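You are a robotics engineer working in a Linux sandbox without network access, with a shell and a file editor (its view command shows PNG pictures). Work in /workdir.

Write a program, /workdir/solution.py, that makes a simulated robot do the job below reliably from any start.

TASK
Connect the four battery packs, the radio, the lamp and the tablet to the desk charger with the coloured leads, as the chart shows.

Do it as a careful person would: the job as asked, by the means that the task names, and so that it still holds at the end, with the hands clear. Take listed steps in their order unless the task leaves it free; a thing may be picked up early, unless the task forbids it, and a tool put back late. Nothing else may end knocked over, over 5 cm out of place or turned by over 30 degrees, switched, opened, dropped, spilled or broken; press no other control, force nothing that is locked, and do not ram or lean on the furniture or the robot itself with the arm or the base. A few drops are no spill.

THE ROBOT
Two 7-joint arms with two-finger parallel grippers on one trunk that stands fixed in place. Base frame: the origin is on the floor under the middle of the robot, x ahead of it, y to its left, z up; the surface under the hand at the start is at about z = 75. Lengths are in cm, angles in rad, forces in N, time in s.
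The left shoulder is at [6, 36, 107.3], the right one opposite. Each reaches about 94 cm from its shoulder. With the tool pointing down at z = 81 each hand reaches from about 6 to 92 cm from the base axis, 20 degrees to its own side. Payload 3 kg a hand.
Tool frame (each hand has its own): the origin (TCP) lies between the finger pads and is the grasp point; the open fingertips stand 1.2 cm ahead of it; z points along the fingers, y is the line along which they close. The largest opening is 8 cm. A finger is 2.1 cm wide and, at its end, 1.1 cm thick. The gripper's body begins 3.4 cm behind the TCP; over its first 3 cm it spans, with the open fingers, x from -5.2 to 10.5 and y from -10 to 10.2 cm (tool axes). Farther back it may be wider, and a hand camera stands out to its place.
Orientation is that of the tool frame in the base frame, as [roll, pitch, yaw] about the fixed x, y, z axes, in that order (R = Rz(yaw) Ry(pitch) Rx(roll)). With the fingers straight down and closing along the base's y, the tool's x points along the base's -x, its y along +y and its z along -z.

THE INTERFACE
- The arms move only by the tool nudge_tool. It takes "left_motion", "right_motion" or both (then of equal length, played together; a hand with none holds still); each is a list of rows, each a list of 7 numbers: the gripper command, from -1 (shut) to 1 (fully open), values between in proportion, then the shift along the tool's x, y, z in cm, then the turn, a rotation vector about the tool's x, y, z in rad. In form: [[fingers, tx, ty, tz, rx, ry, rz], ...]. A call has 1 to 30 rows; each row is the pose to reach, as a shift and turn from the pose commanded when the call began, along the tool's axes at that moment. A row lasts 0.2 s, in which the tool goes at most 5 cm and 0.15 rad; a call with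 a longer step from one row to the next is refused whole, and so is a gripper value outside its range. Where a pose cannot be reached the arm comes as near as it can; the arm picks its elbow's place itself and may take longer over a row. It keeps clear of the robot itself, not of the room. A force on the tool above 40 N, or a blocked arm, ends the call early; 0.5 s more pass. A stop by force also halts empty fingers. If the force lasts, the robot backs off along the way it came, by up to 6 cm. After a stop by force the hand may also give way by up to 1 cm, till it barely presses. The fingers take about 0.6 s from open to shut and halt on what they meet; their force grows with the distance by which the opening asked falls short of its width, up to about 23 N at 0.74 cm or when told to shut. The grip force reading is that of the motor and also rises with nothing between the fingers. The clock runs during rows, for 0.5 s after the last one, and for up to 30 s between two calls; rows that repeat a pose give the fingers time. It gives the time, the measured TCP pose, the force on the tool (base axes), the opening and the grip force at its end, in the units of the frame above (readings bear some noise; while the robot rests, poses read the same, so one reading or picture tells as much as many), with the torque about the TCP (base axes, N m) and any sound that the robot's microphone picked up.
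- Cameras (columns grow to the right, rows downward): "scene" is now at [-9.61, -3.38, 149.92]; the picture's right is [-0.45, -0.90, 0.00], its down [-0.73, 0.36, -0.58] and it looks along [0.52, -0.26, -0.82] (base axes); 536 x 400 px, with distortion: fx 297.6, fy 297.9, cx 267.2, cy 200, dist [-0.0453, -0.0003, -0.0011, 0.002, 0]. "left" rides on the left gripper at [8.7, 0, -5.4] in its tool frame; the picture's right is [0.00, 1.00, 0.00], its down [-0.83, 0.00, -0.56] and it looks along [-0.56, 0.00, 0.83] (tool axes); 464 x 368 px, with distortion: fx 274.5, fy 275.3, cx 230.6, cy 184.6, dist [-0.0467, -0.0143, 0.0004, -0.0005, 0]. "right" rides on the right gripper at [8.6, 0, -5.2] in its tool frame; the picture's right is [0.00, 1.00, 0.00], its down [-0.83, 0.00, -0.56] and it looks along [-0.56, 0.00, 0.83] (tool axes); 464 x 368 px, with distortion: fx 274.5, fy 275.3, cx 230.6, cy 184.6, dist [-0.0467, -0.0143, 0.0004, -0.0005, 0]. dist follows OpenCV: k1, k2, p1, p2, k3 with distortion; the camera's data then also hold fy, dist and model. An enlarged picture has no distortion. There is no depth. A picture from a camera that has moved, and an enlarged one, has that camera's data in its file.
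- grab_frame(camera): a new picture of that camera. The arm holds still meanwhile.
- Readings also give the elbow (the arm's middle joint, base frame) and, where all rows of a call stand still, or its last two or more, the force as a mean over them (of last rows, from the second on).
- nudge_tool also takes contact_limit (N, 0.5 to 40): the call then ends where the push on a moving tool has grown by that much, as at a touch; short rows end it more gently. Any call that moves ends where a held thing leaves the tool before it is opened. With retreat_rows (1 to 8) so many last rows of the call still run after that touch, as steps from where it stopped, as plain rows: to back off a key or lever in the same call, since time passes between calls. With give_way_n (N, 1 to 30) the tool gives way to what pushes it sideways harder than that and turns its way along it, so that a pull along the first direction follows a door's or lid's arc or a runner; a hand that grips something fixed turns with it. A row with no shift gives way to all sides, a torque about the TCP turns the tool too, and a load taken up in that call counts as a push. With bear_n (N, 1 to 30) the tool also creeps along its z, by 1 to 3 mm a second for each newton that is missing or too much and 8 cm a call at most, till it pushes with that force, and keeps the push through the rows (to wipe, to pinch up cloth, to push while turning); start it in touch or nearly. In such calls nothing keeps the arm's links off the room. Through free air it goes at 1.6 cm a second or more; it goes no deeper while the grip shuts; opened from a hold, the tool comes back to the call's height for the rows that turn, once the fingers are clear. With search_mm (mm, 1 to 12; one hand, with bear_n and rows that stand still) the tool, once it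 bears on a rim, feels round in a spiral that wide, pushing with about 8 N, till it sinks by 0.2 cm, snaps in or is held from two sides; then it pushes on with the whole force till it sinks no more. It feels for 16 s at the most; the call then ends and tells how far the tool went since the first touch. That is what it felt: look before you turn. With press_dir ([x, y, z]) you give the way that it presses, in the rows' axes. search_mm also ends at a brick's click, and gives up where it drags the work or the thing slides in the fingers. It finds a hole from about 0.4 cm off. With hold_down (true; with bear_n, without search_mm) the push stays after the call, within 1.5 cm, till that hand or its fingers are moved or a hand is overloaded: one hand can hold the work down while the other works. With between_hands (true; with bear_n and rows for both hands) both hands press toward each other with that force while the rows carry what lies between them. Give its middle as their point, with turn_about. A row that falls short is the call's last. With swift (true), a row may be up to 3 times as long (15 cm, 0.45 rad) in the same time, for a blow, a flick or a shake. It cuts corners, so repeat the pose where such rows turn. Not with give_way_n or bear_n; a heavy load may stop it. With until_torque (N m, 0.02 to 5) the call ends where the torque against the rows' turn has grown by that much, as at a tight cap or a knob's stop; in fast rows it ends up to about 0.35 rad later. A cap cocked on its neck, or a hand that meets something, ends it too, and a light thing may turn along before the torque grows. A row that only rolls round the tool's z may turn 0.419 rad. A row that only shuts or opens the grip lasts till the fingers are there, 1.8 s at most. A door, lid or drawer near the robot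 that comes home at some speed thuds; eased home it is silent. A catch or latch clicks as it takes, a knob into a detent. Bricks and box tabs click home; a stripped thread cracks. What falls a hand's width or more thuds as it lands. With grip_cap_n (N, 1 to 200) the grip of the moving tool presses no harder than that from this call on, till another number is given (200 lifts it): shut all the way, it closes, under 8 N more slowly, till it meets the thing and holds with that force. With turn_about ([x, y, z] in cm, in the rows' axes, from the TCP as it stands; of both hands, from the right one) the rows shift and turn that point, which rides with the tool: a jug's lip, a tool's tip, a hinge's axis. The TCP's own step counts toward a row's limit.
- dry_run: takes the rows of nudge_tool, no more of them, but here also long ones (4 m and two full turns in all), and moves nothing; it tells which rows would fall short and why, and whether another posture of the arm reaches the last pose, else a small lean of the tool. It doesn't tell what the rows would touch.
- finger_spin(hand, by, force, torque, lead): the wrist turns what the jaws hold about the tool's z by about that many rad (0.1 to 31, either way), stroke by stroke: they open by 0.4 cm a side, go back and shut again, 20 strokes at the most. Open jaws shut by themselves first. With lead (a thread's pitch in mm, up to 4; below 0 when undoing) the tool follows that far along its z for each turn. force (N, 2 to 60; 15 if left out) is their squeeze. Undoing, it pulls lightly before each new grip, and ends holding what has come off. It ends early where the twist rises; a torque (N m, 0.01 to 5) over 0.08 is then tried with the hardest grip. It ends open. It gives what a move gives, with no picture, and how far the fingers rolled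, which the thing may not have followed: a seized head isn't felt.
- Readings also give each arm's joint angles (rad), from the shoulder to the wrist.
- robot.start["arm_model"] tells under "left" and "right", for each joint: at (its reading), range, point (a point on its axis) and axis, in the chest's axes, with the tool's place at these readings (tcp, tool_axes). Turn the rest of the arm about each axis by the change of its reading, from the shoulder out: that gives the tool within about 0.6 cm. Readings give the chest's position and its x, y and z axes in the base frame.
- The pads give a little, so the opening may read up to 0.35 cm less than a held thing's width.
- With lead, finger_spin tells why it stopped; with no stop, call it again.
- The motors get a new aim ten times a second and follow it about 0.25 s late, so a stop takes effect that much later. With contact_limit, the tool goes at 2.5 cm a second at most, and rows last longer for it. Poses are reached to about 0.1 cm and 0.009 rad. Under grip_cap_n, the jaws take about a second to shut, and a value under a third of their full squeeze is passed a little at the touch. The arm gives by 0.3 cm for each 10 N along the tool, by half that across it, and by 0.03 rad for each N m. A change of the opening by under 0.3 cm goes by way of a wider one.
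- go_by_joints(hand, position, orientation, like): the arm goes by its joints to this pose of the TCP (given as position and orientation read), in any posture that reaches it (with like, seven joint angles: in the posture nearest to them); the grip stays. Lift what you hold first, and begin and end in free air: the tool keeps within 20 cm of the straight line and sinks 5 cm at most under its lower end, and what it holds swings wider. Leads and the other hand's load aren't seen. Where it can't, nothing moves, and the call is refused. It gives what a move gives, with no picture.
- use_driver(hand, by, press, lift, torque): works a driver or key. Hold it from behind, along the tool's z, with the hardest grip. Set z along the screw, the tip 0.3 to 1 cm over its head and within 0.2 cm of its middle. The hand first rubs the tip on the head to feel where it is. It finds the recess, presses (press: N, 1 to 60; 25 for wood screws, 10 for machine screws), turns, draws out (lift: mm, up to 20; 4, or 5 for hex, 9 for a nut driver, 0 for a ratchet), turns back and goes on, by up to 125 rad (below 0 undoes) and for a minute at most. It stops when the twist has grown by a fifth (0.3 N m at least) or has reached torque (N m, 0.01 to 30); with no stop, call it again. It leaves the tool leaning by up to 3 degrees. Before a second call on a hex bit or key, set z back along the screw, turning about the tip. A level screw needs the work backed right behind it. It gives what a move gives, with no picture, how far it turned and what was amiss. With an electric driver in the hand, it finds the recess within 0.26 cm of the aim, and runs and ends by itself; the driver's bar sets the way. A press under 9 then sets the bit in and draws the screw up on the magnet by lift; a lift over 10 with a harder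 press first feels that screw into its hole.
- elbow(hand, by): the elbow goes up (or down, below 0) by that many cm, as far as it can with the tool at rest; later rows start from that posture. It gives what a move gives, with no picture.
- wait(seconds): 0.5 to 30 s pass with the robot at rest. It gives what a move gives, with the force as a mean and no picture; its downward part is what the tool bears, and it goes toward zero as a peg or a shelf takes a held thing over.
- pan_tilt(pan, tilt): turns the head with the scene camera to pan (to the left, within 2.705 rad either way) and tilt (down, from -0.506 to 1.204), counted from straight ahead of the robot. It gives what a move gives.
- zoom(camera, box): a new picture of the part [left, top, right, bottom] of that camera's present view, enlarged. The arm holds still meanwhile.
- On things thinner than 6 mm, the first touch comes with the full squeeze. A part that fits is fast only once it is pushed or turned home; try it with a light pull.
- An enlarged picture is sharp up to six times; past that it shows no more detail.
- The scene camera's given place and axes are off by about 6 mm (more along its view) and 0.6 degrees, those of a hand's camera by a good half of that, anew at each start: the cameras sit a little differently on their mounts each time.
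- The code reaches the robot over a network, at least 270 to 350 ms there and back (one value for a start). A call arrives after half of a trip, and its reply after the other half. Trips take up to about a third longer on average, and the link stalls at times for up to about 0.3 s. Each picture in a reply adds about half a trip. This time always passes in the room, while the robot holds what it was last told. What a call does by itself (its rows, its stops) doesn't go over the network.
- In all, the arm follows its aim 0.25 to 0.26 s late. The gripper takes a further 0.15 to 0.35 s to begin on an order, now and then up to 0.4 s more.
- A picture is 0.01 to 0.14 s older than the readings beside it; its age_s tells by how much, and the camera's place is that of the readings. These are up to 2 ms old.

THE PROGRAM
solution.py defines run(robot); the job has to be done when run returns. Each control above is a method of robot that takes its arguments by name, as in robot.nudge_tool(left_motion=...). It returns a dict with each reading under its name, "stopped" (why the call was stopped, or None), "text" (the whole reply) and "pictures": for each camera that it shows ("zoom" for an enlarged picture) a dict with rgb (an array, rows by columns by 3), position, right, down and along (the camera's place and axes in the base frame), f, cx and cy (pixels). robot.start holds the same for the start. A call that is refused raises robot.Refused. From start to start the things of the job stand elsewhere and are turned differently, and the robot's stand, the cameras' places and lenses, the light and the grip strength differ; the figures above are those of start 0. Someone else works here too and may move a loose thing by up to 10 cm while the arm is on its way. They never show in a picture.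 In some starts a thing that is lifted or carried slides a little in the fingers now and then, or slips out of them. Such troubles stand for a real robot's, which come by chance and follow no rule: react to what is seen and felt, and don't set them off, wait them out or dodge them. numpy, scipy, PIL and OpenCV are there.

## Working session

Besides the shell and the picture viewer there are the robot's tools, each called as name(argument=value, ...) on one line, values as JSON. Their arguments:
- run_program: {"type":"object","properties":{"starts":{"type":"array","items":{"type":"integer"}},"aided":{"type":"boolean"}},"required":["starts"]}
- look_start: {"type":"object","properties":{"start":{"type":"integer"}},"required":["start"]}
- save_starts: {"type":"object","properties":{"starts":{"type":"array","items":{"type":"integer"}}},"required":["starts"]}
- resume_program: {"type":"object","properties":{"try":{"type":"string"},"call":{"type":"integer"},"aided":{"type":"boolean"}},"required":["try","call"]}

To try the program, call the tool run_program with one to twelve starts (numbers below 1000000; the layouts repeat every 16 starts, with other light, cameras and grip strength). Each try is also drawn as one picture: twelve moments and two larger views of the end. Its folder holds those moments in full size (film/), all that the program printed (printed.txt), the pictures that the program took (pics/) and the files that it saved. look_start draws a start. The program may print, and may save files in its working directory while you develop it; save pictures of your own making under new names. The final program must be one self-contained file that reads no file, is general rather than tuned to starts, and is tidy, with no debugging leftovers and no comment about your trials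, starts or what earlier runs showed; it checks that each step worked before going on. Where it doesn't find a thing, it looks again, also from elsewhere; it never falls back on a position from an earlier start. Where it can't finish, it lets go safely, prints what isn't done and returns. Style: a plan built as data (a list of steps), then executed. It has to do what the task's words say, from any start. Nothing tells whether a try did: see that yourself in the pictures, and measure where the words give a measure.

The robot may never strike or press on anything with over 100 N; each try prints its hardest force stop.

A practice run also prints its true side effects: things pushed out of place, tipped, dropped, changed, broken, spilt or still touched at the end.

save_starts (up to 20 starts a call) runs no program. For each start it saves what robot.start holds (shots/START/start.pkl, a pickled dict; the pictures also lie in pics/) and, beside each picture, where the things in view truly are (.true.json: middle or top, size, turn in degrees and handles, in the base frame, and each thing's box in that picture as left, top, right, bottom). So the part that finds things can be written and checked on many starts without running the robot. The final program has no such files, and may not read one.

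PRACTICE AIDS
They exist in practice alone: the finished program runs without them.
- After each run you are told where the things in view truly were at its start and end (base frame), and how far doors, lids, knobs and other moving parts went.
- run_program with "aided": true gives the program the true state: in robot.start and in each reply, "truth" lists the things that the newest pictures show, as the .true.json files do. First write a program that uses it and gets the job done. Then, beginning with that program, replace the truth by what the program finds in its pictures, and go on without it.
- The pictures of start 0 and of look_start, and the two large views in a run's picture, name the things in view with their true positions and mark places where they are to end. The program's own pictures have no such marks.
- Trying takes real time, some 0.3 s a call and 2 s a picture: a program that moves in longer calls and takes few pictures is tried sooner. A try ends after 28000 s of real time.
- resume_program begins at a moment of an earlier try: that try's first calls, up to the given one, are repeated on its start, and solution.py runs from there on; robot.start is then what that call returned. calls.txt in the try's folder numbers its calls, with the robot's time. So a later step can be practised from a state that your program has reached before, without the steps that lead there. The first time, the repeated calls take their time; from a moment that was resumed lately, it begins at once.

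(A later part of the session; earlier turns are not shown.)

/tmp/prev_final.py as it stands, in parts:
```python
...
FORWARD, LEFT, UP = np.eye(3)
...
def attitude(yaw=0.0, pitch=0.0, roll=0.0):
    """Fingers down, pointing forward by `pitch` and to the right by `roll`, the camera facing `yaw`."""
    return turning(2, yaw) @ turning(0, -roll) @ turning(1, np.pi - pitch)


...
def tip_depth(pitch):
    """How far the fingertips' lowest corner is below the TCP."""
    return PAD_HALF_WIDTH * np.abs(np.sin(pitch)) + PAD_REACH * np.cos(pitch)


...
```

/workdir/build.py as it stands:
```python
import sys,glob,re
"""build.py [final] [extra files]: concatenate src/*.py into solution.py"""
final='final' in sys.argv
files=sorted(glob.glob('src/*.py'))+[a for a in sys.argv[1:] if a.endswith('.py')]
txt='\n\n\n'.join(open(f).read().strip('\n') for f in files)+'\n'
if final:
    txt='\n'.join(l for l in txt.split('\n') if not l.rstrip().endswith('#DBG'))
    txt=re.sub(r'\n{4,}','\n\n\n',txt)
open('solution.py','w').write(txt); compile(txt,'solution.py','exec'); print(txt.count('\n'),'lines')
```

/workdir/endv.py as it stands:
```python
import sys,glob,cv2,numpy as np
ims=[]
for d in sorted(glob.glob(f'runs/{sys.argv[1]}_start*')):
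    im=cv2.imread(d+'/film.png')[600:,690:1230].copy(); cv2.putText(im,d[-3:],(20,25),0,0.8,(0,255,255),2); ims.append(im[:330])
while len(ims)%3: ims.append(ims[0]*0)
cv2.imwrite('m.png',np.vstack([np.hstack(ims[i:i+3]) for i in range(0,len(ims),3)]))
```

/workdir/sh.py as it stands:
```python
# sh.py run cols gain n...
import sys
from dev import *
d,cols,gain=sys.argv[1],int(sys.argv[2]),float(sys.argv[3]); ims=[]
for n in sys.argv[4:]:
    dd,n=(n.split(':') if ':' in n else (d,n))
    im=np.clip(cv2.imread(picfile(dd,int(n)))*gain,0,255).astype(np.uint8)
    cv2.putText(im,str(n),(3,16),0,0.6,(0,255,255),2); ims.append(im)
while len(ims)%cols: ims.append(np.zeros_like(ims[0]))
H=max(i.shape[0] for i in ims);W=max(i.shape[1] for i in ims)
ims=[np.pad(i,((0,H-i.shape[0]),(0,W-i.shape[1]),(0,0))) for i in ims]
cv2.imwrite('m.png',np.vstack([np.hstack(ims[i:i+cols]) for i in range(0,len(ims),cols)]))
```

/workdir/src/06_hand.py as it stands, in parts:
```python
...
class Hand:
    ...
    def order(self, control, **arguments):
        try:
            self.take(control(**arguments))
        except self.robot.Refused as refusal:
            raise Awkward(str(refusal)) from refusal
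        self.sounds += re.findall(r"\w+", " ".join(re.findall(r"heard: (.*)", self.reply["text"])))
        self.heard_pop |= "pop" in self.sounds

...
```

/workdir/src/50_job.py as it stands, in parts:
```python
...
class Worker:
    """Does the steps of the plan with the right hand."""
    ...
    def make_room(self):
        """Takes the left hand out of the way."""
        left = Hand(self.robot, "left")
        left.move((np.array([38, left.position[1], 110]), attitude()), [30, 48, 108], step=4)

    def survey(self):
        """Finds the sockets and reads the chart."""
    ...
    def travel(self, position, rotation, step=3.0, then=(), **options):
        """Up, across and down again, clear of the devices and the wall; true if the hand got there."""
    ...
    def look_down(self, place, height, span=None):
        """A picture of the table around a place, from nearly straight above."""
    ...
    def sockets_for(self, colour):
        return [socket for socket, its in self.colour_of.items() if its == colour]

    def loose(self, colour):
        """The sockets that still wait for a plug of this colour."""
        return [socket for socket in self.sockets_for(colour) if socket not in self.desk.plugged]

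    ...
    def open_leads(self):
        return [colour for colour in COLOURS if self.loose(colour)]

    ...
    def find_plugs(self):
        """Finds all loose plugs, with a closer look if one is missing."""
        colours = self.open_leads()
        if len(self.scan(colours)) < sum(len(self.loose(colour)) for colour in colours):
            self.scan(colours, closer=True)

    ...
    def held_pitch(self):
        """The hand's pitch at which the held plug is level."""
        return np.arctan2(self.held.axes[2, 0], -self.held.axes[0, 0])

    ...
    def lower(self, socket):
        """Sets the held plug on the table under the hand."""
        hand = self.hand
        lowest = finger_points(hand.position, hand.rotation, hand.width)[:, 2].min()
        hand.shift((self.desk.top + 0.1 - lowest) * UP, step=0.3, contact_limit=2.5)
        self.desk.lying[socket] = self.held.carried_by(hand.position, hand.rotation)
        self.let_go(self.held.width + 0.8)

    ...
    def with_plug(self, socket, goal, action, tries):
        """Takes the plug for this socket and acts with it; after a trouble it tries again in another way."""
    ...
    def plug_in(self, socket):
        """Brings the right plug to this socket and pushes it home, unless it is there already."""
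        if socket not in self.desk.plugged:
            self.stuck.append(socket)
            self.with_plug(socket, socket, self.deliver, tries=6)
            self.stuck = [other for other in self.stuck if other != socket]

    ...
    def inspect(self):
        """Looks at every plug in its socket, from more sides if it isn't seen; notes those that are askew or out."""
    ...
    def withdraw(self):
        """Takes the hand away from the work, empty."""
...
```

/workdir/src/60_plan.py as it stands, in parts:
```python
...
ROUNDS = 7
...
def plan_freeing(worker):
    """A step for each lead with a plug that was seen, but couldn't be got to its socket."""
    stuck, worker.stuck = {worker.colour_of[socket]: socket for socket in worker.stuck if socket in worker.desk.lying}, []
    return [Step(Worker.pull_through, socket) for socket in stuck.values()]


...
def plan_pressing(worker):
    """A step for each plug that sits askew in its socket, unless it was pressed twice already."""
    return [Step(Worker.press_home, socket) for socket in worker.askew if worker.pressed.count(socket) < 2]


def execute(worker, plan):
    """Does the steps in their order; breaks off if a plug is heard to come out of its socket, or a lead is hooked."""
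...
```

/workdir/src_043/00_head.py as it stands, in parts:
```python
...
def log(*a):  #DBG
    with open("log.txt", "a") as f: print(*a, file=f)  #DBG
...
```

resume_program(try="043_start418", call=552)

```text
start 418: the program crashed; ended at 1395 s after 7 calls; force stops 2, the hardest at 40 N; side effects: none; picture: runs/044_start418/film.png
truly, at the start (base frame, cm): yellow charging lead middle [48.9, 5.9, 75.2]; yellow barrel plug middle [60.7, 9.4, 75.5], turned -85.0 degrees; yellow barrel plug middle [61.1, 4.6, 75.5], turned -85.0 degrees; black charging lead middle [56.6, 0.9, 75.2]; black barrel plug middle [69.1, 2.8, 75.5], turned -106.0 degrees; black barrel plug middle [67.8, -1.9, 75.5], turned -106.0 degrees; red charging lead middle [57.1, -18.4, 75.2]; red barrel plug middle [66.8, -10.9, 75.5], turned -64.0 degrees; red barrel plug middle [69.0, -15.2, 75.5], turned -64.0 degrees; blue charging lead middle [56.5, -33.5, 75.6]; blue barrel plug middle [66.7, -26.7, 75.5], turned -72.0 degrees; blue barrel plug middle [68.2, -31.3, 75.5], turned -72.0 degrees; green charging lead middle [50.0, -29.6, 75.2]; green flat plug middle [61.7, -33.3, 75.4], turned -118.0 degrees; green small plug middle [59.3, -37.4, 75.4], turned -118.0 degrees; orange charging lead middle [45.2, -42.3, 75.2]
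truly, at the end (base frame, cm): yellow charging lead middle [60.4, -7.2, 76.7]; yellow barrel plug middle [70.3, -15.2, 78.6], turned -92.0 degrees; yellow barrel plug middle [70.3, -1.5, 78.6], turned -90.0 degrees; black charging lead middle [58.1, -6.2, 75.9]; black barrel plug middle [68.6, 2.2, 75.5], turned -82.0 degrees; black barrel plug middle [70.3, -9.5, 78.6], turned -90.0 degrees; red charging lead middle [53.8, -20.0, 75.2]; red barrel plug middle [51.6, -7.3, 75.5], turned -42.0 degrees; red barrel plug middle [68.9, -15.2, 75.5], turned -66.0 degrees; blue charging lead middle [61.5, -1.8, 76.8]; blue barrel plug middle [70.3, -12.4, 78.6], turned -90.0 degrees; blue barrel plug middle [69.8, 8.7, 78.5], turned -90.0 degrees; green charging lead middle [51.7, -10.0, 75.6]; green flat plug middle [63.4, -11.3, 75.8], turned -127.0 degrees; orange charging lead middle [60.2, -34.4, 76.6]; orange flat plug middle [70.3, -22.1, 78.6], turned -90.0 degrees
Traceback (most recent call last):
  File "solution.py", line 2140, in run
    execute(worker, planner(worker))
    ~~~~~~~^^^^^^^^^^^^^^^^^^^^^^^^^
  File "solution.py", line 2122, in execute
    step.action(worker, step.socket)
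    ~~~~~~~~~~~^^^^^^^^^^^^^^^^^^^^^
  File "solution.py", line 1959, in park
    self.with_plug(socket, None, self.slide_back, tries=3)
    ~~~~~~~~~~~~~~^^^^^^^^^^^^^^^^^^^^^^^^^^^^^^^^^^^^^^^^
  File "solution.py", line 1898, in with_plug
    self.pick(socket, goal, misses, even_if_entangled=attempt % 3 == 2)
    ~~~~~~~~~^^^^^^^^^^^^^^^^^^^^^^^^^^^^^^^^^^^^^^^^^^^^^^^^^^^^^^^^^^
  File "solution.py", line 1594, in pick
    plug, above = self.locate(socket)
                  ~~~~~~~~~~~^^^^^^^^
  File "solution.py", line 1581, in locate
    view = self.look_down(place, 24, 26)
  File "solution.py", line 1487, in look_down
    view = self.look(place if span else None, span)
  File "solution.py", line 1473, in look
    view, desk = self.hand.picture(target, span), self.desk
                 ~~~~~~~~~~~~~~~~~^^^^^^^^^^^^^^
  File "solution.py", line 309, in picture
    lens = self.robot.start["pictures"][self.side]
           ~~~~~~~~~~~~~~~~~~~~~~~~~~~~^^^^^^^^^^^
KeyError: 'right'
```

```bash
cd /workdir && cat > xp9.py <<'E'
FIRST = ()
def rounds(w, colours):
    w.open_leads = lambda: [c for c in colours if w.loose(c)]
    for _ in range(ROUNDS):
        if w.open_leads():
            execute(w, plan_freeing(w))
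            for planner in (plan_parking, plan_leads):
                w.find_plugs(); execute(w, planner(w))
        elif plan_pressing(w): execute(w, plan_pressing(w))
        else: break
        w.inspect()
def run(robot):
    w = Worker(robot); w.make_room(); w.survey(); desk = w.desk
    w.leads_before = lambda colour: [w.sockets_for(o) for o in w.order[:w.order.index(colour)]] if colour in w.order else []
    if FIRST: rounds(w, FIRST)
    w.open_leads = lambda: [c for c in ("blue", "green") if w.loose(c)]
    w.find_plugs()
    def lay(socket):
        spot = np.array([desk.face - 7.5, (desk.sockets["port 2"][1] + desk.sockets["pack 1"][1]) / 2 - 1, desk.top])
        pitch = np.clip(w.held_pitch(), 0, .45)
        w.travel(spot + (tip_depth(pitch) + 2.5) * UP - 15 * FORWARD, attitude(0, pitch))
        w.travel(spot + (tip_depth(pitch) + 2.5) * UP, attitude(0, pitch)); w.lower(socket)
    try:
        w.with_plug("port C", None, lay, 3)
        w.free_lead = lambda s: None
        for s in ("port 2", "pack 1"): w.plug_in(s)
        w.entangled = lambda s: 0
        w.plug_in("port C")
    except Trouble as t: log("SETUP TROUBLE", t); print("setup", t)
    del w.free_lead; w.__dict__.pop("entangled", None)
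    w.look_down(np.array([desk.face - 12, desk.sockets["port 3"][1], desk.top]), 34)
    log("=========== set up")
    rounds(w, ("blue", "green") + FIRST)
    print(list(desk.plugged), w.askew, w.hoisted); w.withdraw()
E
python build.py xp9.py
```

```text
2191 lines
```

run_program(starts=[3,5,6,11])

```text
start 3: the program ran to its end; ended at 806 s after 329 calls; force stops 0; side effects: none; picture: runs/045_start3/film.png
truly, at the start (base frame, cm): yellow charging lead middle [44.7, 19.8, 75.4]; yellow barrel plug middle [56.9, 20.3, 75.5], turned -96.0 degrees; yellow barrel plug middle [56.4, 15.7, 75.5], turned -105.0 degrees; black charging lead middle [44.4, 14.1, 75.2]; black barrel plug middle [55.2, 8.5, 75.5], turned -122.0 degrees; black barrel plug middle [52.4, 4.6, 75.5], turned -126.0 degrees; red charging lead middle [40.2, 0.7, 75.2]; red barrel plug middle [52.5, -0.3, 75.5], turned -106.0 degrees; red barrel plug middle [51.2, -4.9, 75.5], turned -106.0 degrees; blue charging lead middle [45.3, -9.3, 75.2]; blue barrel plug middle [57.6, -10.0, 75.5], turned -105.0 degrees; blue barrel plug middle [56.4, -14.7, 75.5], turned -105.0 degrees; green charging lead middle [36.0, -24.9, 75.3]; green flat plug middle [46.5, -19.0, 75.4], turned -68.0 degrees; green small plug middle [48.2, -23.4, 75.4], turned -72.0 degrees; orange charging lead middle [37.5, -30.3, 75.2]
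truly, at the end (base frame, cm): yellow charging lead middle [44.7, 19.8, 75.4]; yellow barrel plug middle [56.9, 20.3, 75.5], turned -96.0 degrees; yellow barrel plug middle [56.4, 15.7, 75.5], turned -105.0 degrees; black charging lead middle [44.3, 14.1, 75.2]; black barrel plug middle [55.2, 8.5, 75.5], turned -126.0 degrees; black barrel plug middle [52.1, 4.3, 75.5], turned -128.0 degrees; red charging lead middle [40.2, 0.7, 75.2]; red barrel plug middle [52.5, -0.3, 75.5], turned -106.0 degrees; red barrel plug middle [51.2, -4.9, 75.5], turned -106.0 degrees; blue charging lead middle [50.2, 6.6, 78.1]; blue barrel plug middle [60.3, -2.4, 78.5], turned -90.0 degrees; blue barrel plug middle [60.3, 18.7, 78.6], turned -89.0 degrees; green charging lead middle [50.9, -31.7, 76.9]; green flat plug middle [60.3, -17.9, 78.6], turned -89.0 degrees; green small plug middle [60.2, -45.7, 78.6], turned -90.0 degrees; orange charging lead middle [37.5, -30.3, 75.2]
['pack 1', 'port C', 'port 2', 'tablet'] {} set()

start 5: the program ran to its end; ended at 3201 s after 1287 calls; force stops 2, the hardest at 40 N; side effects: cs green lead a is still touched; picture: runs/045_start5/film.png
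truly, at the start (base frame, cm): yellow charging lead middle [33.9, -7.7, 75.2]; yellow barrel plug middle [46.2, -8.1, 75.6], turned -106.0 degrees; yellow barrel plug middle [45.0, -13.0, 75.6], turned -99.0 degrees; black charging lead middle [47.1, -8.5, 75.2]; black barrel plug middle [58.5, -3.6, 75.5], turned -78.0 degrees; black barrel plug middle [59.4, -8.3, 75.5], turned -78.0 degrees; red charging lead middle [45.7, -16.5, 75.2]; red barrel plug middle [57.7, -13.8, 75.5], turned -89.0 degrees; red barrel plug middle [57.8, -18.6, 75.5], turned -89.0 degrees; blue charging lead middle [40.7, -25.0, 75.2]; blue barrel plug middle [52.4, -28.8, 75.5], turned -120.0 degrees; blue barrel plug middle [50.0, -33.0, 75.5], turned -120.0 degrees; green charging lead middle [41.6, -48.5, 75.2]; green flat plug middle [52.2, -42.2, 75.4], turned -70.0 degrees; green small plug middle [53.7, -46.7, 75.4], turned -70.0 degrees; orange charging lead middle [46.1, -56.1, 75.2]
truly, at the end (base frame, cm): yellow charging lead middle [33.9, -7.6, 75.3]; yellow barrel plug middle [46.2, -8.1, 75.6], turned -106.0 degrees; yellow barrel plug middle [45.1, -12.9, 75.6], turned -101.0 degrees; black charging lead middle [47.1, -8.5, 75.2]; black barrel plug middle [58.5, -3.6, 75.5], turned -78.0 degrees; black barrel plug middle [59.4, -8.3, 75.5], turned -78.0 degrees; red charging lead middle [45.8, -16.3, 75.2]; red barrel plug middle [57.9, -14.3, 75.5], turned -92.0 degrees; red barrel plug middle [57.9, -18.6, 75.5], turned -89.0 degrees; blue charging lead middle [54.2, -16.9, 79.0]; blue barrel plug middle [60.2, -22.4, 78.6], turned -89.0 degrees; blue barrel plug middle [60.3, -1.3, 78.6], turned -88.0 degrees; green charging lead middle [48.7, -62.8, 78.0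]; green flat plug middle [41.1, -61.1, 75.8], turned 139.0 degrees; green small plug middle [60.1, -65.8, 78.5], turned -85.0 degrees; orange charging lead middle [50.3, -60.7, 76.1]
tablet: its lead keeps catching
port C: the plug needs a better grip
port C: the fingers don't hold it alone
port C: the arm can't get there clear of the wall and of itself
port C: the fingers don't hold it alone
port C: the lead's other plug can't be pulled out
port C: the plug slipped out
port C: the lead's other plug can't be pulled out
port C: the plug stands on its side
port C: the lead's other plug can't be pulled out

start 6: the program ran to its end; ended at 603 s after 235 calls; force stops 0; side effects: none; picture: runs/045_start6/film.png
truly, at the start (base frame, cm): yellow charging lead middle [36.6, 10.0, 75.2]; yellow barrel plug middle [48.9, 8.7, 75.5], turned -108.0 degrees; yellow barrel plug middle [47.4, 4.1, 75.5], turned -108.0 degrees; black charging lead middle [46.7, -5.4, 75.2]; black barrel plug middle [58.8, -2.9, 75.5], turned -90.0 degrees; black barrel plug middle [58.9, -7.7, 75.5], turned -90.0 degrees; red charging lead middle [42.4, -13.7, 75.2]; red barrel plug middle [54.6, -13.0, 75.5], turned -98.0 degrees; red barrel plug middle [54.0, -17.7, 75.5], turned -98.0 degrees; blue charging lead middle [44.2, -31.3, 75.3]; blue barrel plug middle [55.6, -27.1, 75.5], turned -81.0 degrees; blue barrel plug middle [56.4, -31.9, 75.5], turned -81.0 degrees; green charging lead middle [35.3, -27.2, 75.2]; green flat plug middle [47.3, -24.3, 75.4], turned -87.0 degrees; green small plug middle [47.4, -29.1, 75.4], turned -87.0 degrees; orange charging lead middle [43.8, -42.3, 75.2]
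truly, at the end (base frame, cm): yellow charging lead middle [36.6, 10.0, 75.2]; yellow barrel plug middle [48.9, 8.7, 75.5], turned -108.0 degrees; yellow barrel plug middle [47.4, 4.1, 75.5], turned -108.0 degrees; black charging lead middle [46.8, -5.7, 75.2]; black barrel plug middle [58.7, -5.0, 75.5], turned -97.0 degrees; black barrel plug middle [58.9, -7.7, 75.5], turned -90.0 degrees; red charging lead middle [42.8, -12.6, 75.2]; red barrel plug middle [55.0, -13.1, 75.5], turned -101.0 degrees; red barrel plug middle [54.0, -17.7, 75.5], turned -99.0 degrees; blue charging lead middle [52.4, -3.3, 77.7]; blue barrel plug middle [60.3, -12.4, 78.6], turned -90.0 degrees; blue barrel plug middle [60.2, 8.6, 78.6], turned -87.0 degrees; green charging lead middle [56.0, -42.7, 77.2]; green flat plug middle [60.3, -27.9, 78.6], turned -89.0 degrees; green small plug middle [60.2, -55.7, 78.6], turned -90.0 degrees; orange charging lead middle [43.8, -42.3, 75.2]
['port 2', 'pack 1', 'port C', 'tablet'] {} set()

start 11: the program ran to its end; ended at 581 s after 234 calls; force stops 0; side effects: none; picture: runs/045_start11/film.png
truly, at the start (base frame, cm): yellow charging lead middle [43.7, -6.4, 75.2]; yellow barrel plug middle [54.4, -0.4, 75.5], turned -72.0 degrees; yellow barrel plug middle [55.9, -4.9, 75.5], turned -72.0 degrees; black charging lead middle [45.5, -18.4, 75.2]; black barrel plug middle [56.3, -12.4, 75.5], turned -72.0 degrees; black barrel plug middle [57.8, -16.9, 75.5], turned -72.0 degrees; red charging lead middle [43.3, -30.5, 75.2]; red barrel plug middle [52.5, -22.2, 75.5], turned -59.0 degrees; red barrel plug middle [54.6, -26.4, 75.5], turned -66.0 degrees; blue charging lead middle [45.6, -37.3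, 75.2]; blue barrel plug middle [56.6, -31.8, 75.5], turned -73.0 degrees; blue barrel plug middle [57.9, -36.5, 75.5], turned -80.0 degrees; green charging lead middle [44.9, -44.1, 75.2]; green flat plug middle [56.6, -40.2, 75.4], turned -83.0 degrees; green small plug middle [57.1, -45.0, 75.4], turned -83.0 degrees; orange charging lead middle [46.6, -57.3, 75.2]
truly, at the end (base frame, cm): yellow charging lead middle [43.7, -6.4, 75.2]; yellow barrel plug middle [54.4, -0.4, 75.5], turned -72.0 degrees; yellow barrel plug middle [55.9, -4.9, 75.5], turned -72.0 degrees; black charging lead middle [45.5, -18.3, 75.2]; black barrel plug middle [56.4, -12.4, 75.5], turned -70.0 degrees; black barrel plug middle [57.8, -16.9, 75.5], turned -72.0 degrees; red charging lead middle [41.2, -25.0, 75.2]; red barrel plug middle [52.9, -21.9, 75.5], turned -83.0 degrees; red barrel plug middle [53.5, -24.9, 75.5], turned -85.0 degrees; blue charging lead middle [52.3, -11.8, 77.3]; blue barrel plug middle [60.3, -1.3, 78.6], turned -90.0 degrees; blue barrel plug middle [60.3, -22.3, 78.6], turned -93.0 degrees; green charging lead middle [55.3, -52.5, 77.4]; green flat plug middle [60.3, -37.9, 78.6], turned -90.0 degrees; green small plug middle [60.2, -65.7, 78.6], turned -90.0 degrees; orange charging lead middle [46.7, -57.4, 75.2]
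['port 2', 'pack 1', 'port C', 'tablet'] {} set()
```

```bash
cd /workdir; for s in 3 5 6 11; do echo "== $s"; grep -nE "^STEP|CAUGHT|TROUBLE|=====|PULL|GAVE|PIC [0-9]+ (hoist|run)" runs/045_start$s/log.txt | cut -c1-60 | sed 's/ \+/ /g' | head -48 | tr '\n' ';'; echo; done; python endv.py 045
```

```text
== 3
77:STEP lay port C green misses 0;104:STEP deliver port 2 blue misses 0;140:STEP deliver pack 1 blue misses 0;178:STEP deliver port C green misses 0;210:CAUGHT;218:TROUBLE the lead or the hand caught on something;251:STEP deliver port C green misses 1;278:CAUGHT;283:TROUBLE the lead or the hand caught on something;319:STEP deliver port C green misses 2;362:=========== set up;441:STEP deliver port 2 blue misses 0;474:STEP deliver tablet green misses 0;
== 5
80:STEP lay port C green misses 0;106:STEP deliver port 2 blue misses 0;141:STEP deliver pack 1 blue misses 0;176:STEP deliver port C green misses 0;216:=========== set up;240:STEP deliver tablet green misses 0;261:CAUGHT;269:TROUBLE the lead or the hand caught on something;307:STEP deliver tablet green misses 1;332:CAUGHT;340:TROUBLE the lead or the hand caught on something;341:GAVE UP Step(action=<function Worker.plug_in at 0x7fb28c;353:PULL THROUGH tablet;421:STEP deliver port C green misses 0;447:TROUBLE the plug needs a better grip;452:STEP deliver port C green misses 0;474:TROUBLE the fingers don't hold it alone;475:STEP deliver port C green misses 1;500:TROUBLE the fingers don't hold it alone;536:STEP deliver port C green misses 2;558:TROUBLE the fingers don't hold it alone;559:STEP deliver port C green misses 3;582:TROUBLE the fingers don't hold it alone;621:STEP deliver port C green misses 4;653:TROUBLE the plug needs a better grip;658:GAVE UP Step(action=<function Worker.plug_in at 0x7fb28c;659:STEP deliver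 tablet green misses 0;703:STEP deliver port C green misses 0;723:TROUBLE something is under the fingers;724:STEP deliver port C green misses 1;745:TROUBLE something is under the fingers;781:STEP deliver port C green misses 2;803:TROUBLE the plug lies out of the hand's reach;840:STEP deliver port C green misses 3;854:TROUBLE the plug lies out of the hand's reach;891:STEP deliver port C green misses 4;924:TROUBLE the fingers don't hold it alone;925:STEP deliver port C green misses 5;949:TROUBLE the fingers don't hold it alone;989:GAVE UP Step(action=<function Worker.plug_in at 0x7fb28c;1002:PULL THROUGH port C;1086:STEP deliver port C green misses 0;1118:TROUBLE the fingers don't hold it alone;1119:STEP deliver port C green misses 1;1154:TROUBLE the fingers don't hold it alone;1171:TROUBLE in drag the arm can't get there clear of the wa;1172:STEP deliver port C green misses 2;1204:TROUBLE the fingers don't hold it alone;
== 6
71:STEP lay port C green misses 0;101:STEP deliver port 2 blue misses 0;140:STEP deliver pack 1 blue misses 0;173:STEP deliver port C green misses 0;198:CAUGHT;206:TROUBLE the lead or the hand caught on something;240:STEP deliver port C green misses 1;278:=========== set up;306:STEP deliver tablet green misses 0;
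== 11
85:STEP lay port C green misses 0;111:STEP deliver port 2 blue misses 0;146:STEP deliver pack 1 blue misses 0;181:STEP deliver port C green misses 0;204:CAUGHT;209:TROUBLE the lead or the hand caught on something;246:STEP deliver port C green misses 1;288:=========== set up;314:STEP deliver tablet green misses 0;
```

View /workdir/m.png

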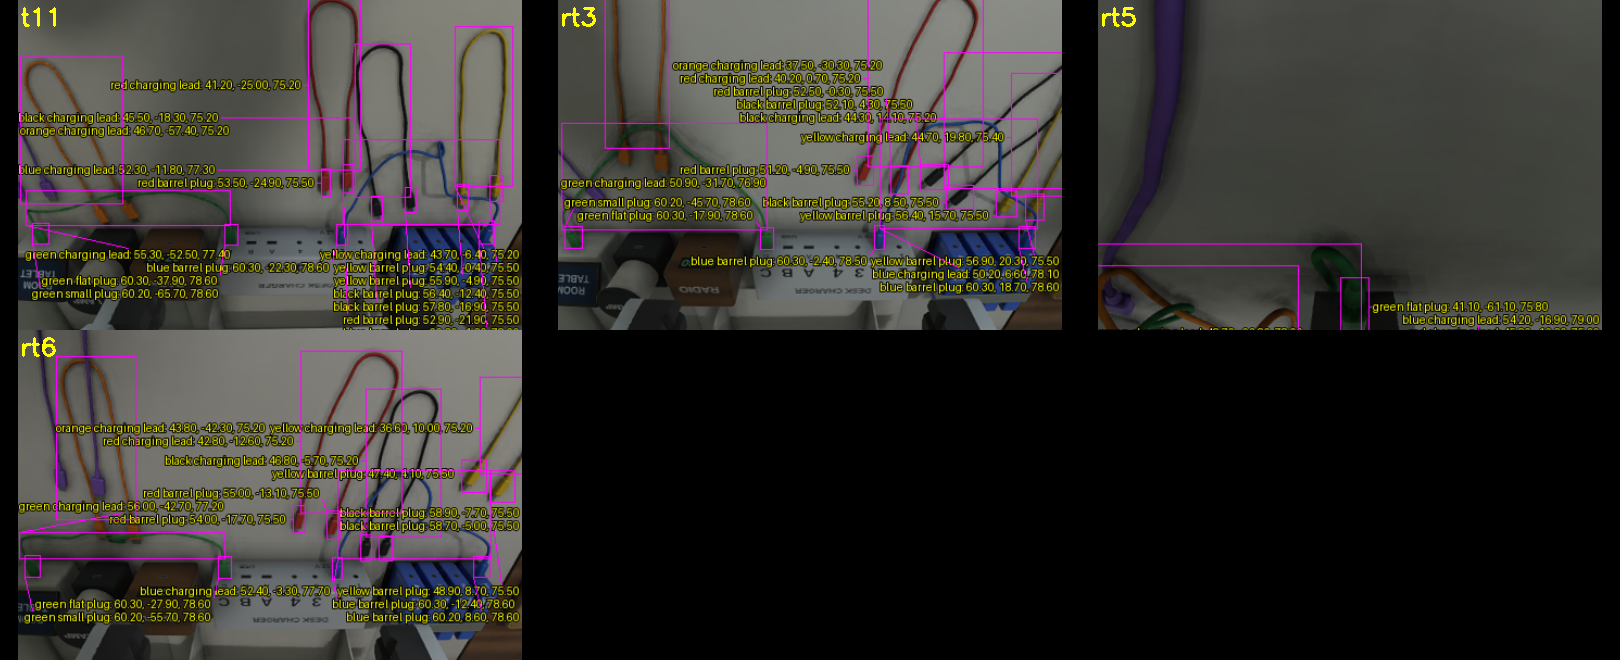

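```bash
cd /workdir && sed -n 353,475p runs/045_start5/log.txt | grep -vE "cand|touch off" | sed 's/ \+/ /g; s/err \[[^]]*\]//; s/q \[[^]]*\]//' | cut -c1-170
```

```text
PULL THROUGH tablet
 533s reach [ 57.49 -37.82 81.82] [-0. 0.01 0.6 ]  F [-0.1, 0.3, 0.9] w 1.96 0.1  
 534s settle [ 57.48 -37.82 81.71] [-0. 0.01 0.6 ]  F [-0.9, -0.4, 0.6] w 1.96 0.1  
 538s settle [ 58.93 -38.02 79.62] [-0.01 -0. 0.59]  F [0.6, 0.1, -0.4] w 1.96 0.0  
 541s clasp [ 58.95 -37.95 79.62] [-0.01 -0. 0.59]  F [-0.3, 0.5, -0.6] w 1.52 7.6  
 542s clasp [ 58.95 -37.95 79.62] [-0.01 -0. 0.59]  F [0.7, 0.5, -0.5] w 1.51 28.3  
 546s unplug [ 56.39 -38.01 79.65] [-0.01 -0. 0.59]  F [-0.8, 0.0, 0.5] w 1.51 28.1  ['heard: pop']
 552s reach [ 48.59 -38.03 83. ] [-0. -0. -0.1]  F [-0.6, 0.3, 0.4] w 1.51 27.6  
 554s reach [ 48.59 -38.03 83. ] [-0. -0. -0.1]  F [0.3, 0.7, -0.3] w 1.51 27.8  
 swing 3 1.55 [ 39.53 -53.58 131. ]
 555s reach [ 48.59 -38.03 83. ] [-0. -0. -0.1]  F [-0.3, -0.3, 0.1] w 1.51 27.4  
 556s reach [ 48.47 -37.87 83.04] [-0. 0. -0.1]  F [-0.4, 0.0, -0.2] w 1.51 28.2  
 558s reach [ 48.56 -37.98 82.97] [ 0. -0. -0.1]  F [0.4, -0.5, -0.5] w 1.51 27.7  
 559s reach [ 48.49 -37.87 83.03] [ 0. -0. -0.1]  F [-0.1, 0.3, -0.2] w 1.5 27.9  
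 578s reach [ 40.87 -51.46 123.99] [ 0. -0. -0.1]  F [-0.5, 0.1, 0.1] w 1.5 27.6  
 582s reach [ 39.68 -53.64 131.06] [ 0. -0. -0.1]  F [-0.4, 0.1, 0.1] w 1.5 28.0  
 PIC 43 look
 swing 6 1.27 [ 39.53 -31.58 83. ]
 584s reach [ 39.68 -53.63 131.06] [ 0. -0. -0.1]  F [0.3, 0.3, -1.3] w 1.5 27.6  
 586s reach [ 39.54 -53.54 130.97] [-0.01 -0. -0.1 ]  F [0.5, 0.4, -0.5] w 1.5 27.3  
 588s reach [ 39.54 -53.49 130.98] [-0.01 -0. -0.1 ]  F [0.0, 0.1, 0.4] w 1.5 27.6  
 589s reach [ 39.53 -53.58 130.97] [-0.01 -0. -0.1 ]  F [0.0, 0.5, -0.2] w 1.5 27.4  
 591s reach [ 39.54 -53.54 130.99] [-0.01 0. -0.1 ]  F [-0.4, 0.4, -0.4] w 1.5 27.0  
 592s reach [ 39.55 -53.62 130.98] [-0.01 -0. -0.1 ]  F [-0.4, -0.2, -0.5] w 1.5 26.7  
 594s reach [ 39.53 -53.59 130.99] [-0. -0. -0.1]  F [-0.3, 0.7, -0.2] w 1.5 28.6  
 601s reach [ 39.4 -43.57 105.28] [-0. -0. -0.1]  F [-0.3, 0.1, -1.2] w 1.5 27.8  
 607s reach [ 39.53 -31.51 83.05] [-0. -0. -0.1]  F [-0.2, -0.2, -1.0] w 1.5 27.9  
 612s reach [ 42.42 -29.02 79.21] [ 0. -0. 0.45]  F [0.2, -0.2, -0.4] w 1.5 27.5  
 614s lower [ 42.28 -29.11 76.83] [ 0. -0. 0.45]  F [0.1, -0.4, 0.5] w 1.5 27.6  stopped in row 10 (right hand): the force on the tool changed by as much as was asked; th
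 616s let_go [ 42.28 -29.1 76.83] [ 0. -0. 0.45]  F [-0.3, 0.3, -0.4] w 2.37 0.0  
 618s let_go [ 42.32 -29.12 78.99] [ 0. -0. 0.45]  F [-0.1, 0.3, 0.2] w 2.37 0.0  
 620s look_down [ 42.39 -29.18 82.84] [ 0. -0. 0.45]  F [-0.2, 0.9, 0.0] w 2.37 0.0  
 623s reach [ 42.34 -29.08 82.99] [ 0. 0. -0.09]  F [0.0, -0.3, 0.1] w 7.98 0.0  
 627s reach [47.07 -6.57 97.78] [-0. -0. -0.25]  F [0.6, 1.1, 0.2] w 7.98 0.2  
 PIC 44 look
 631s reach [ 47.05 -33.41 97.69] [-0. -0. -0.25]  F [-0.1, 0.8, -0.2] w 7.98 0.0  
 PIC 45 look
 636s reach [ 47.1 -60.51 97.69] [-0. -0. -0.25]  F [-0.1, -0.4, 0.3] w 7.98 0.0  
 PIC 46 look
 found {'port C': green flat [ 45.59 -29.47 75.47] ypr [ 0.27 0.01 -0.02] m0.93, 'tablet': green small [ 43.99 -46.37 75.45] ypr [-0.33 -0. -0.03] m0.94}
ORDER ('green',) 0.0 {}
PARK []
 639s reach [ 47.11 -60.5 97.69] [-0. -0. -0.25]  F [-0.1, -0.9, -0.3] w 7.98 0.0  
 PIC 47 look
 644s reach [ 47.31 -33.53 97.69] [-0. -0. -0.25]  F [1.0, -0.4, -0.3] w 7.98 0.1  
 PIC 48 look
 649s reach [47.16 -6.89 97.7 ] [ 0. -0. -0.25]  F [-0.8, -0.7, 0.0] w 7.98 0.0  
 PIC 49 look
 found {'port C': green flat [ 45.57 -29.49 75.47] ypr [ 0.28 0.01 -0.02] m0.92, 'tablet': green small [ 43.98 -46.36 75.45] ypr [-0.33 0. -0.03] m0.93}
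ORDER ('green',) 0.0 {}
 grasp green flat [ 45.57 -29.49 75.47] ypr [ 0.28 0.01 -0.02] m0.92 ([0.15, 0.35, 0.0, 2.05, 0.0, 1.2, 0.0], 2.45)
 grasp green small [ 43.98 -46.36 75.45] ypr [-0.33 0. 0. ] m0.00 ([0.0, 0.55, 0.0, 2.05, 0.0, 1.2, 0.0], 1.47)
 grasp green small [ 43.98 -46.36 75.45] ypr [-0.33 0. -0.03] m0.93 ([0.0, 0.55, 0.0, 2.05, 0.0, 1.2, 0.0], 1.4)
 grasp green flat [ 44.72 -28.68 75.48] ypr [1.35 0. 0. ] m0.00 ([0.0, 0.2, -0.08, 2.3, 0.0, 1.2, -0.3], 3.62)
ENDS green [(3.9, [('port C', -29.8), ('tablet', -46.0)]), (8.5, [('tablet', -46.0), ('port C', -29.8)])]
PLAN ['port C', 'tablet']
STEP deliver port C green misses 0
 653s reach [ 46.65 -29.66 91.9 ] [-0. -0. -0.25]  F [-0.1, 0.3, 0.0] w 7.98 0.0  
 PIC 50 look
 found {'port C': green flat [ 45.61 -29.46 75.47] ypr [0.28 0.01 0.02] m0.95}
 grasp green flat [ 45.61 -29.46 75.47] ypr [0.28 0.01 0.02] m0.95 ([0.0, 0.35, 0.0, 1.85, 0.0, 1.2, 0.0], 0.05)
 658s reach [ 43.83 -29.94 81.07] [0.28 0. 0.35]  F [-0.2, 0.2, 0.2] w 2.84 0.1  
 PIC 51 look
 second look green flat [ 45.56 -29.44 75.67] ypr [0.29 0.06 0.11] m0.87 green flat [ 45.54 -29.46 75.75] ypr [0.28 0.04 0.41] m0.92
 grasp green flat [ 45.54 -29.46 75.75] ypr [0.28 0.04 0.41] m0.92 ([0.0, 0.35, -0.28, 1.85, 0.0, 1.2, 0.0], 0.13)
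 662s close_on [ 43.78 -30.52 78.95] [ 0.28 -0.28 0.35]  F [0.0, 0.2, 0.0] w 2.84 0.0  
 665s settle [ 44. -30.24 77.42] [ 0.27 -0.28 0.35]  F [-0.1, 0.6, -0.1] w 2.84 0.0  
 667s settle [ 43.89 -30.42 77.34] [ 0.28 -0.27 0.35]  F [0.1, -0.8, -0.4] w 2.84 0.0  
 669s close_on [ 43.89 -30.41 77.19] [ 0.28 -0.27 0.35]  F [0.6, -0.3, -0.6] w 1.93 0.0  
 671s clasp [ 43.89 -30.4 77.19] [ 0.28 -0.27 0.35]  F [0.5, 0.1, 3.4] w 1.54 5.1  
 673s clasp [ 43.88 -30.41 77.2 ] [ 0.28 -0.27 0.35]  F [0.1, 0.1, 0.3] w 1.52 28.2  
 674s pick [ 43.84 -30.46 79.02] [ 0.28 -0.27 0.35]  F [0.3, 0.9, -0.5] w 1.52 27.1  
 grasp green small [ 43.98 -46.36 75.45] ypr [-0.33 0. 0. ] m0.00 ([0.0, 0.55, 0.0, 2.05, 0.0, 1.2, 0.0], 1.47)
 678s reach [ 43.86 -30.4 82.99] [ 0. -0. -0.09]  F [0.2, 0.7, -0.1] w 1.52 26.6  
 684s reach [ 48.57 -38.03 83.04] [ 0. -0. -0.09]  F [-0.1, 0.4, -0.2] w 1.52 27.3  
 PIC 52 look
 held green flat [ 49.6 -38.03 80.87] ypr [0. 0.48 0. ] m0.00 -> green flat [ 49.57 -38.02 80.84] ypr [0. 0.47 0. ] m0.96 by [-0.01 0. -0.05]
 patch 0.19 lean 0
TROUBLE the plug needs a better grip
 688s reach [ 49.74 -39.57 78.99] [0. 0. 0.38]  F [-0.2, 0.2, 0.9] w 1.52 27.6  
 690s lower [ 49.74 -39.59 77.05] [0. 0. 0.37]  F [0.7, 0.1, 0.9] w 1.52 26.9  stopped in row 8 (right hand): the force on the tool changed by as much as was asked; the c
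 693s let_go [ 49.81 -39.48 77.05] [0. 0. 0.37]  F [0.0, 0.0, 0.4] w 2.37 0.1  
 695s let_go [ 49.87 -39.52 79.19] [0. 0. 0.37]  F [-0.3, 0.7, -0.2] w 2.37 0.1  
STEP deliver port C green misses 0
 697s look_down [ 49.83 -39.71 83.08] [0. 0. 0.37]  F [0.1, -0.6, -0.1] w 2.37 0.1  
 700s reach [ 48.6 -39.51 83.03] [-0. -0. -0.1]  F [0.5, 0.9, -0.2] w 8.01 0.0  
 702s reach [ 52.86 -39.74 91.65] [-0. -0.01 -0.25]  F [0.3, -0.4, 0.2] w 8.01 0.1  
 PIC 53 look
 found {'port C': green flat [ 51.69 -39.57 75.5 ] ypr [0.08 0.02 0.03] m0.94, 'tablet': green small [ 43.74 -45.64 75.45] ypr [ 0.12 -0.01 -0.02] m0.96}
 grasp green flat [ 51.69 -39.57 75.5 ] ypr [0.08 0.02 0.03] m0.94 ([0.0, 0.35, 0.0, 1.85, 0.0, 1.2, 0.0], 0.01)
 707s reach [ 49.96 -39.86 81.01] [0.07 0. 0.35]  F [0.0, 0.3, 0.0] w 2.82 0.2  
 PIC 54 look
 second look green flat [ 51.65 -39.56 75.66] ypr [0.08 0.05 0.14] m0.91 green flat [ 51.64 -39.57 75.71] ypr [0.08 0.02 0.35] m0.93
 grasp green flat [ 51.65 -39.56 75.66] ypr [0.08 0.05 0.14] m0.91 ([0.0, 0.35, 0.0, 1.85, 0.0, 1.2, 0.0], 0.01)
 710s close_on [ 49.81 -39.69 78.03] [0.08 0. 0.35]  F [-0.5, -0.4, 0.1] w 2.82 0.0  
 712s settle [ 49.96 -39.68 76.88] [0.08 0. 0.35]  F [0.7, 1.4, -0.2] w 2.82 0.0  
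 714s settle [ 49.67 -39.72 76.5 ] [0.08 0. 0.35]  F [0.4, 0.3, 0.3] w 2.82 0.2  
 717s clasp [ 49.67 -39.72 76.5 ] [0.08 0. 0.35]  F [-0.2, -0.2, -0.2] w 1.79 4.4  
 719s clasp [ 49.67 -39.73 76.55] [0.08 0. 0.35]  F [0.8, 0.7, 0.2] w 1.68 26.0  
 721s pick [ 49.67 -39.73 76.55] [0.08 0. 0.35]  F [0.1, 0.9, -0.6] w 2.7 0.1  
TROUBLE the fingers don't hold it alone
STEP deliver port C green misses 1
```

```bash
cd /workdir && python sh.py 045_start5 4 1.5 38 40 43 44 46 51 52 53 54 55 56 57 58 59 60 61; python - <<'E'
import cv2
im=cv2.imread('m.png'); cv2.imwrite('m.png',cv2.resize(im,None,fx=0.75,fy=0.75,interpolation=cv2.INTER_AREA))
E
sed -n 475,660p runs/045_start5/log.txt | grep -E "STEP|TROUBLE|PIC|second look|clasp|found|held|patch" | sed 's/ \+/ /g; s/err \[[^]]*\]//; s/q \[[^]]*\]//' | cut -c1-170
```

```text
STEP deliver port C green misses 1
 PIC 55 look
 found {'port C': green flat [ 51.66 -39.54 75.5 ] ypr [0.08 0.02 0. ] m0.93, 'tablet': green small [ 43.73 -45.64 75.45] ypr [ 0.12 -0.01 -0.03] m0.96}
 PIC 56 look
 second look green flat [ 51.62 -39.54 75.67] ypr [0.09 0.05 0.12] m0.90 green flat [ 51.61 -39.55 75.73] ypr [0.08 0.02 0.34] m0.93
 746s clasp [ 49.81 -39.63 76.61] [0.09 0. 0.36]  F [0.3, 0.5, 0.0] w 1.76 7.1  
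 748s clasp [ 49.81 -39.63 76.61] [0.09 0. 0.36]  F [-0.3, -0.2, -0.4] w 1.68 28.3  
TROUBLE the fingers don't hold it alone
 PIC 57 look
 774s clasp [ 47.9 -36.58 76.29] [ 1.04 -0. 0.01]  F [-0.1, -0.8, -0.3] w 0.3 8.6  
 776s clasp [ 47.9 -36.58 76.29] [ 1.04 -0. 0.01]  F [0.5, -0.2, 0.2] w 0.23 28.2  
STEP deliver port C green misses 2
 PIC 58 look
 found {'port C': green flat [ 47.06 -30.23 75.48] ypr [0.51 0.01 0.01] m0.94, 'tablet': green small [ 43.79 -45.67 75.44] ypr [0.05 0.01 0. ] m0.93}
 PIC 59 look
 second look green flat [ 47.01 -30.23 75.64] ypr [0.52 0.05 0.13] m0.88 green flat [ 47. -30.25 75.69] ypr [0.52 0.03 0.37] m0.92
 812s clasp [ 45.34 -31.51 76.58] [0.52 0.01 0.35]  F [0.2, 0.5, 0.3] w 1.76 7.7  
 814s clasp [ 45.34 -31.51 76.58] [0.52 0.01 0.35]  F [-0.2, 1.0, -0.3] w 1.71 27.5  
TROUBLE the fingers don't hold it alone
STEP deliver port C green misses 3
 PIC 60 look
 found {'port C': green flat [ 47.32 -30.52 75.47] ypr [0.53 0.01 0.01] m0.96}
 PIC 61 look
 second look green flat [ 47.26 -30.5 75.67] ypr [0.52 0.07 0.08] m0.88 green flat [ 47.24 -30.51 75.74] ypr [0.53 0.04 0.34] m0.92
 843s clasp [ 45.86 -31.98 76.64] [ 0.52 -0. 0.35]  F [0.0, 0.3, -0.9] w 1.76 5.7  
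 844s clasp [ 45.86 -31.98 76.64] [ 0.52 -0. 0.35]  F [0.1, 0.1, -0.3] w 1.69 27.4  
TROUBLE the fingers don't hold it alone
 PIC 62 look
 874s clasp [ 42.8 -30.96 76.35] [ 1.45 0. -0. ]  F [-0.4, 0.3, -1.1] w 0.31 8.7  
 876s clasp [ 42.81 -30.96 76.35] [ 1.45 0. -0. ]  F [0.3, 0.7, 0.1] w 0.26 27.5  
STEP deliver port C green misses 4
 PIC 63 look
 found {'port C': green flat [ 43.31 -27.28 75.47] ypr [0.77 0.01 0.02] m0.96}
 PIC 64 look
 second look green flat [ 43.28 -27.28 75.61] ypr [0.77 0.06 0.11] m0.86 green flat [ 43.27 -27.28 75.67] ypr [0.77 0.01 0.46] m0.92
 912s clasp [ 42.26 -28.96 77.24] [ 0.77 -0.28 0.35]  F [0.3, 0.2, 1.2] w 1.56 7.2  
 914s clasp [ 42.26 -28.96 77.24] [ 0.77 -0.28 0.35]  F [0.6, 0.0, 0.2] w 1.49 28.1  
 PIC 65 look
 held green flat [ 49.44 -37.77 80.72] ypr [-0. 0.46 0. ] m0.00 -> green flat [ 49.45 -37.76 80.72] ypr [-0.01 0.5 0. ] m0.96 by [0.01 0.01 0.01]
 patch 0.15 lean 0
TROUBLE the plug needs a better grip
STEP deliver tablet green misses 0
```

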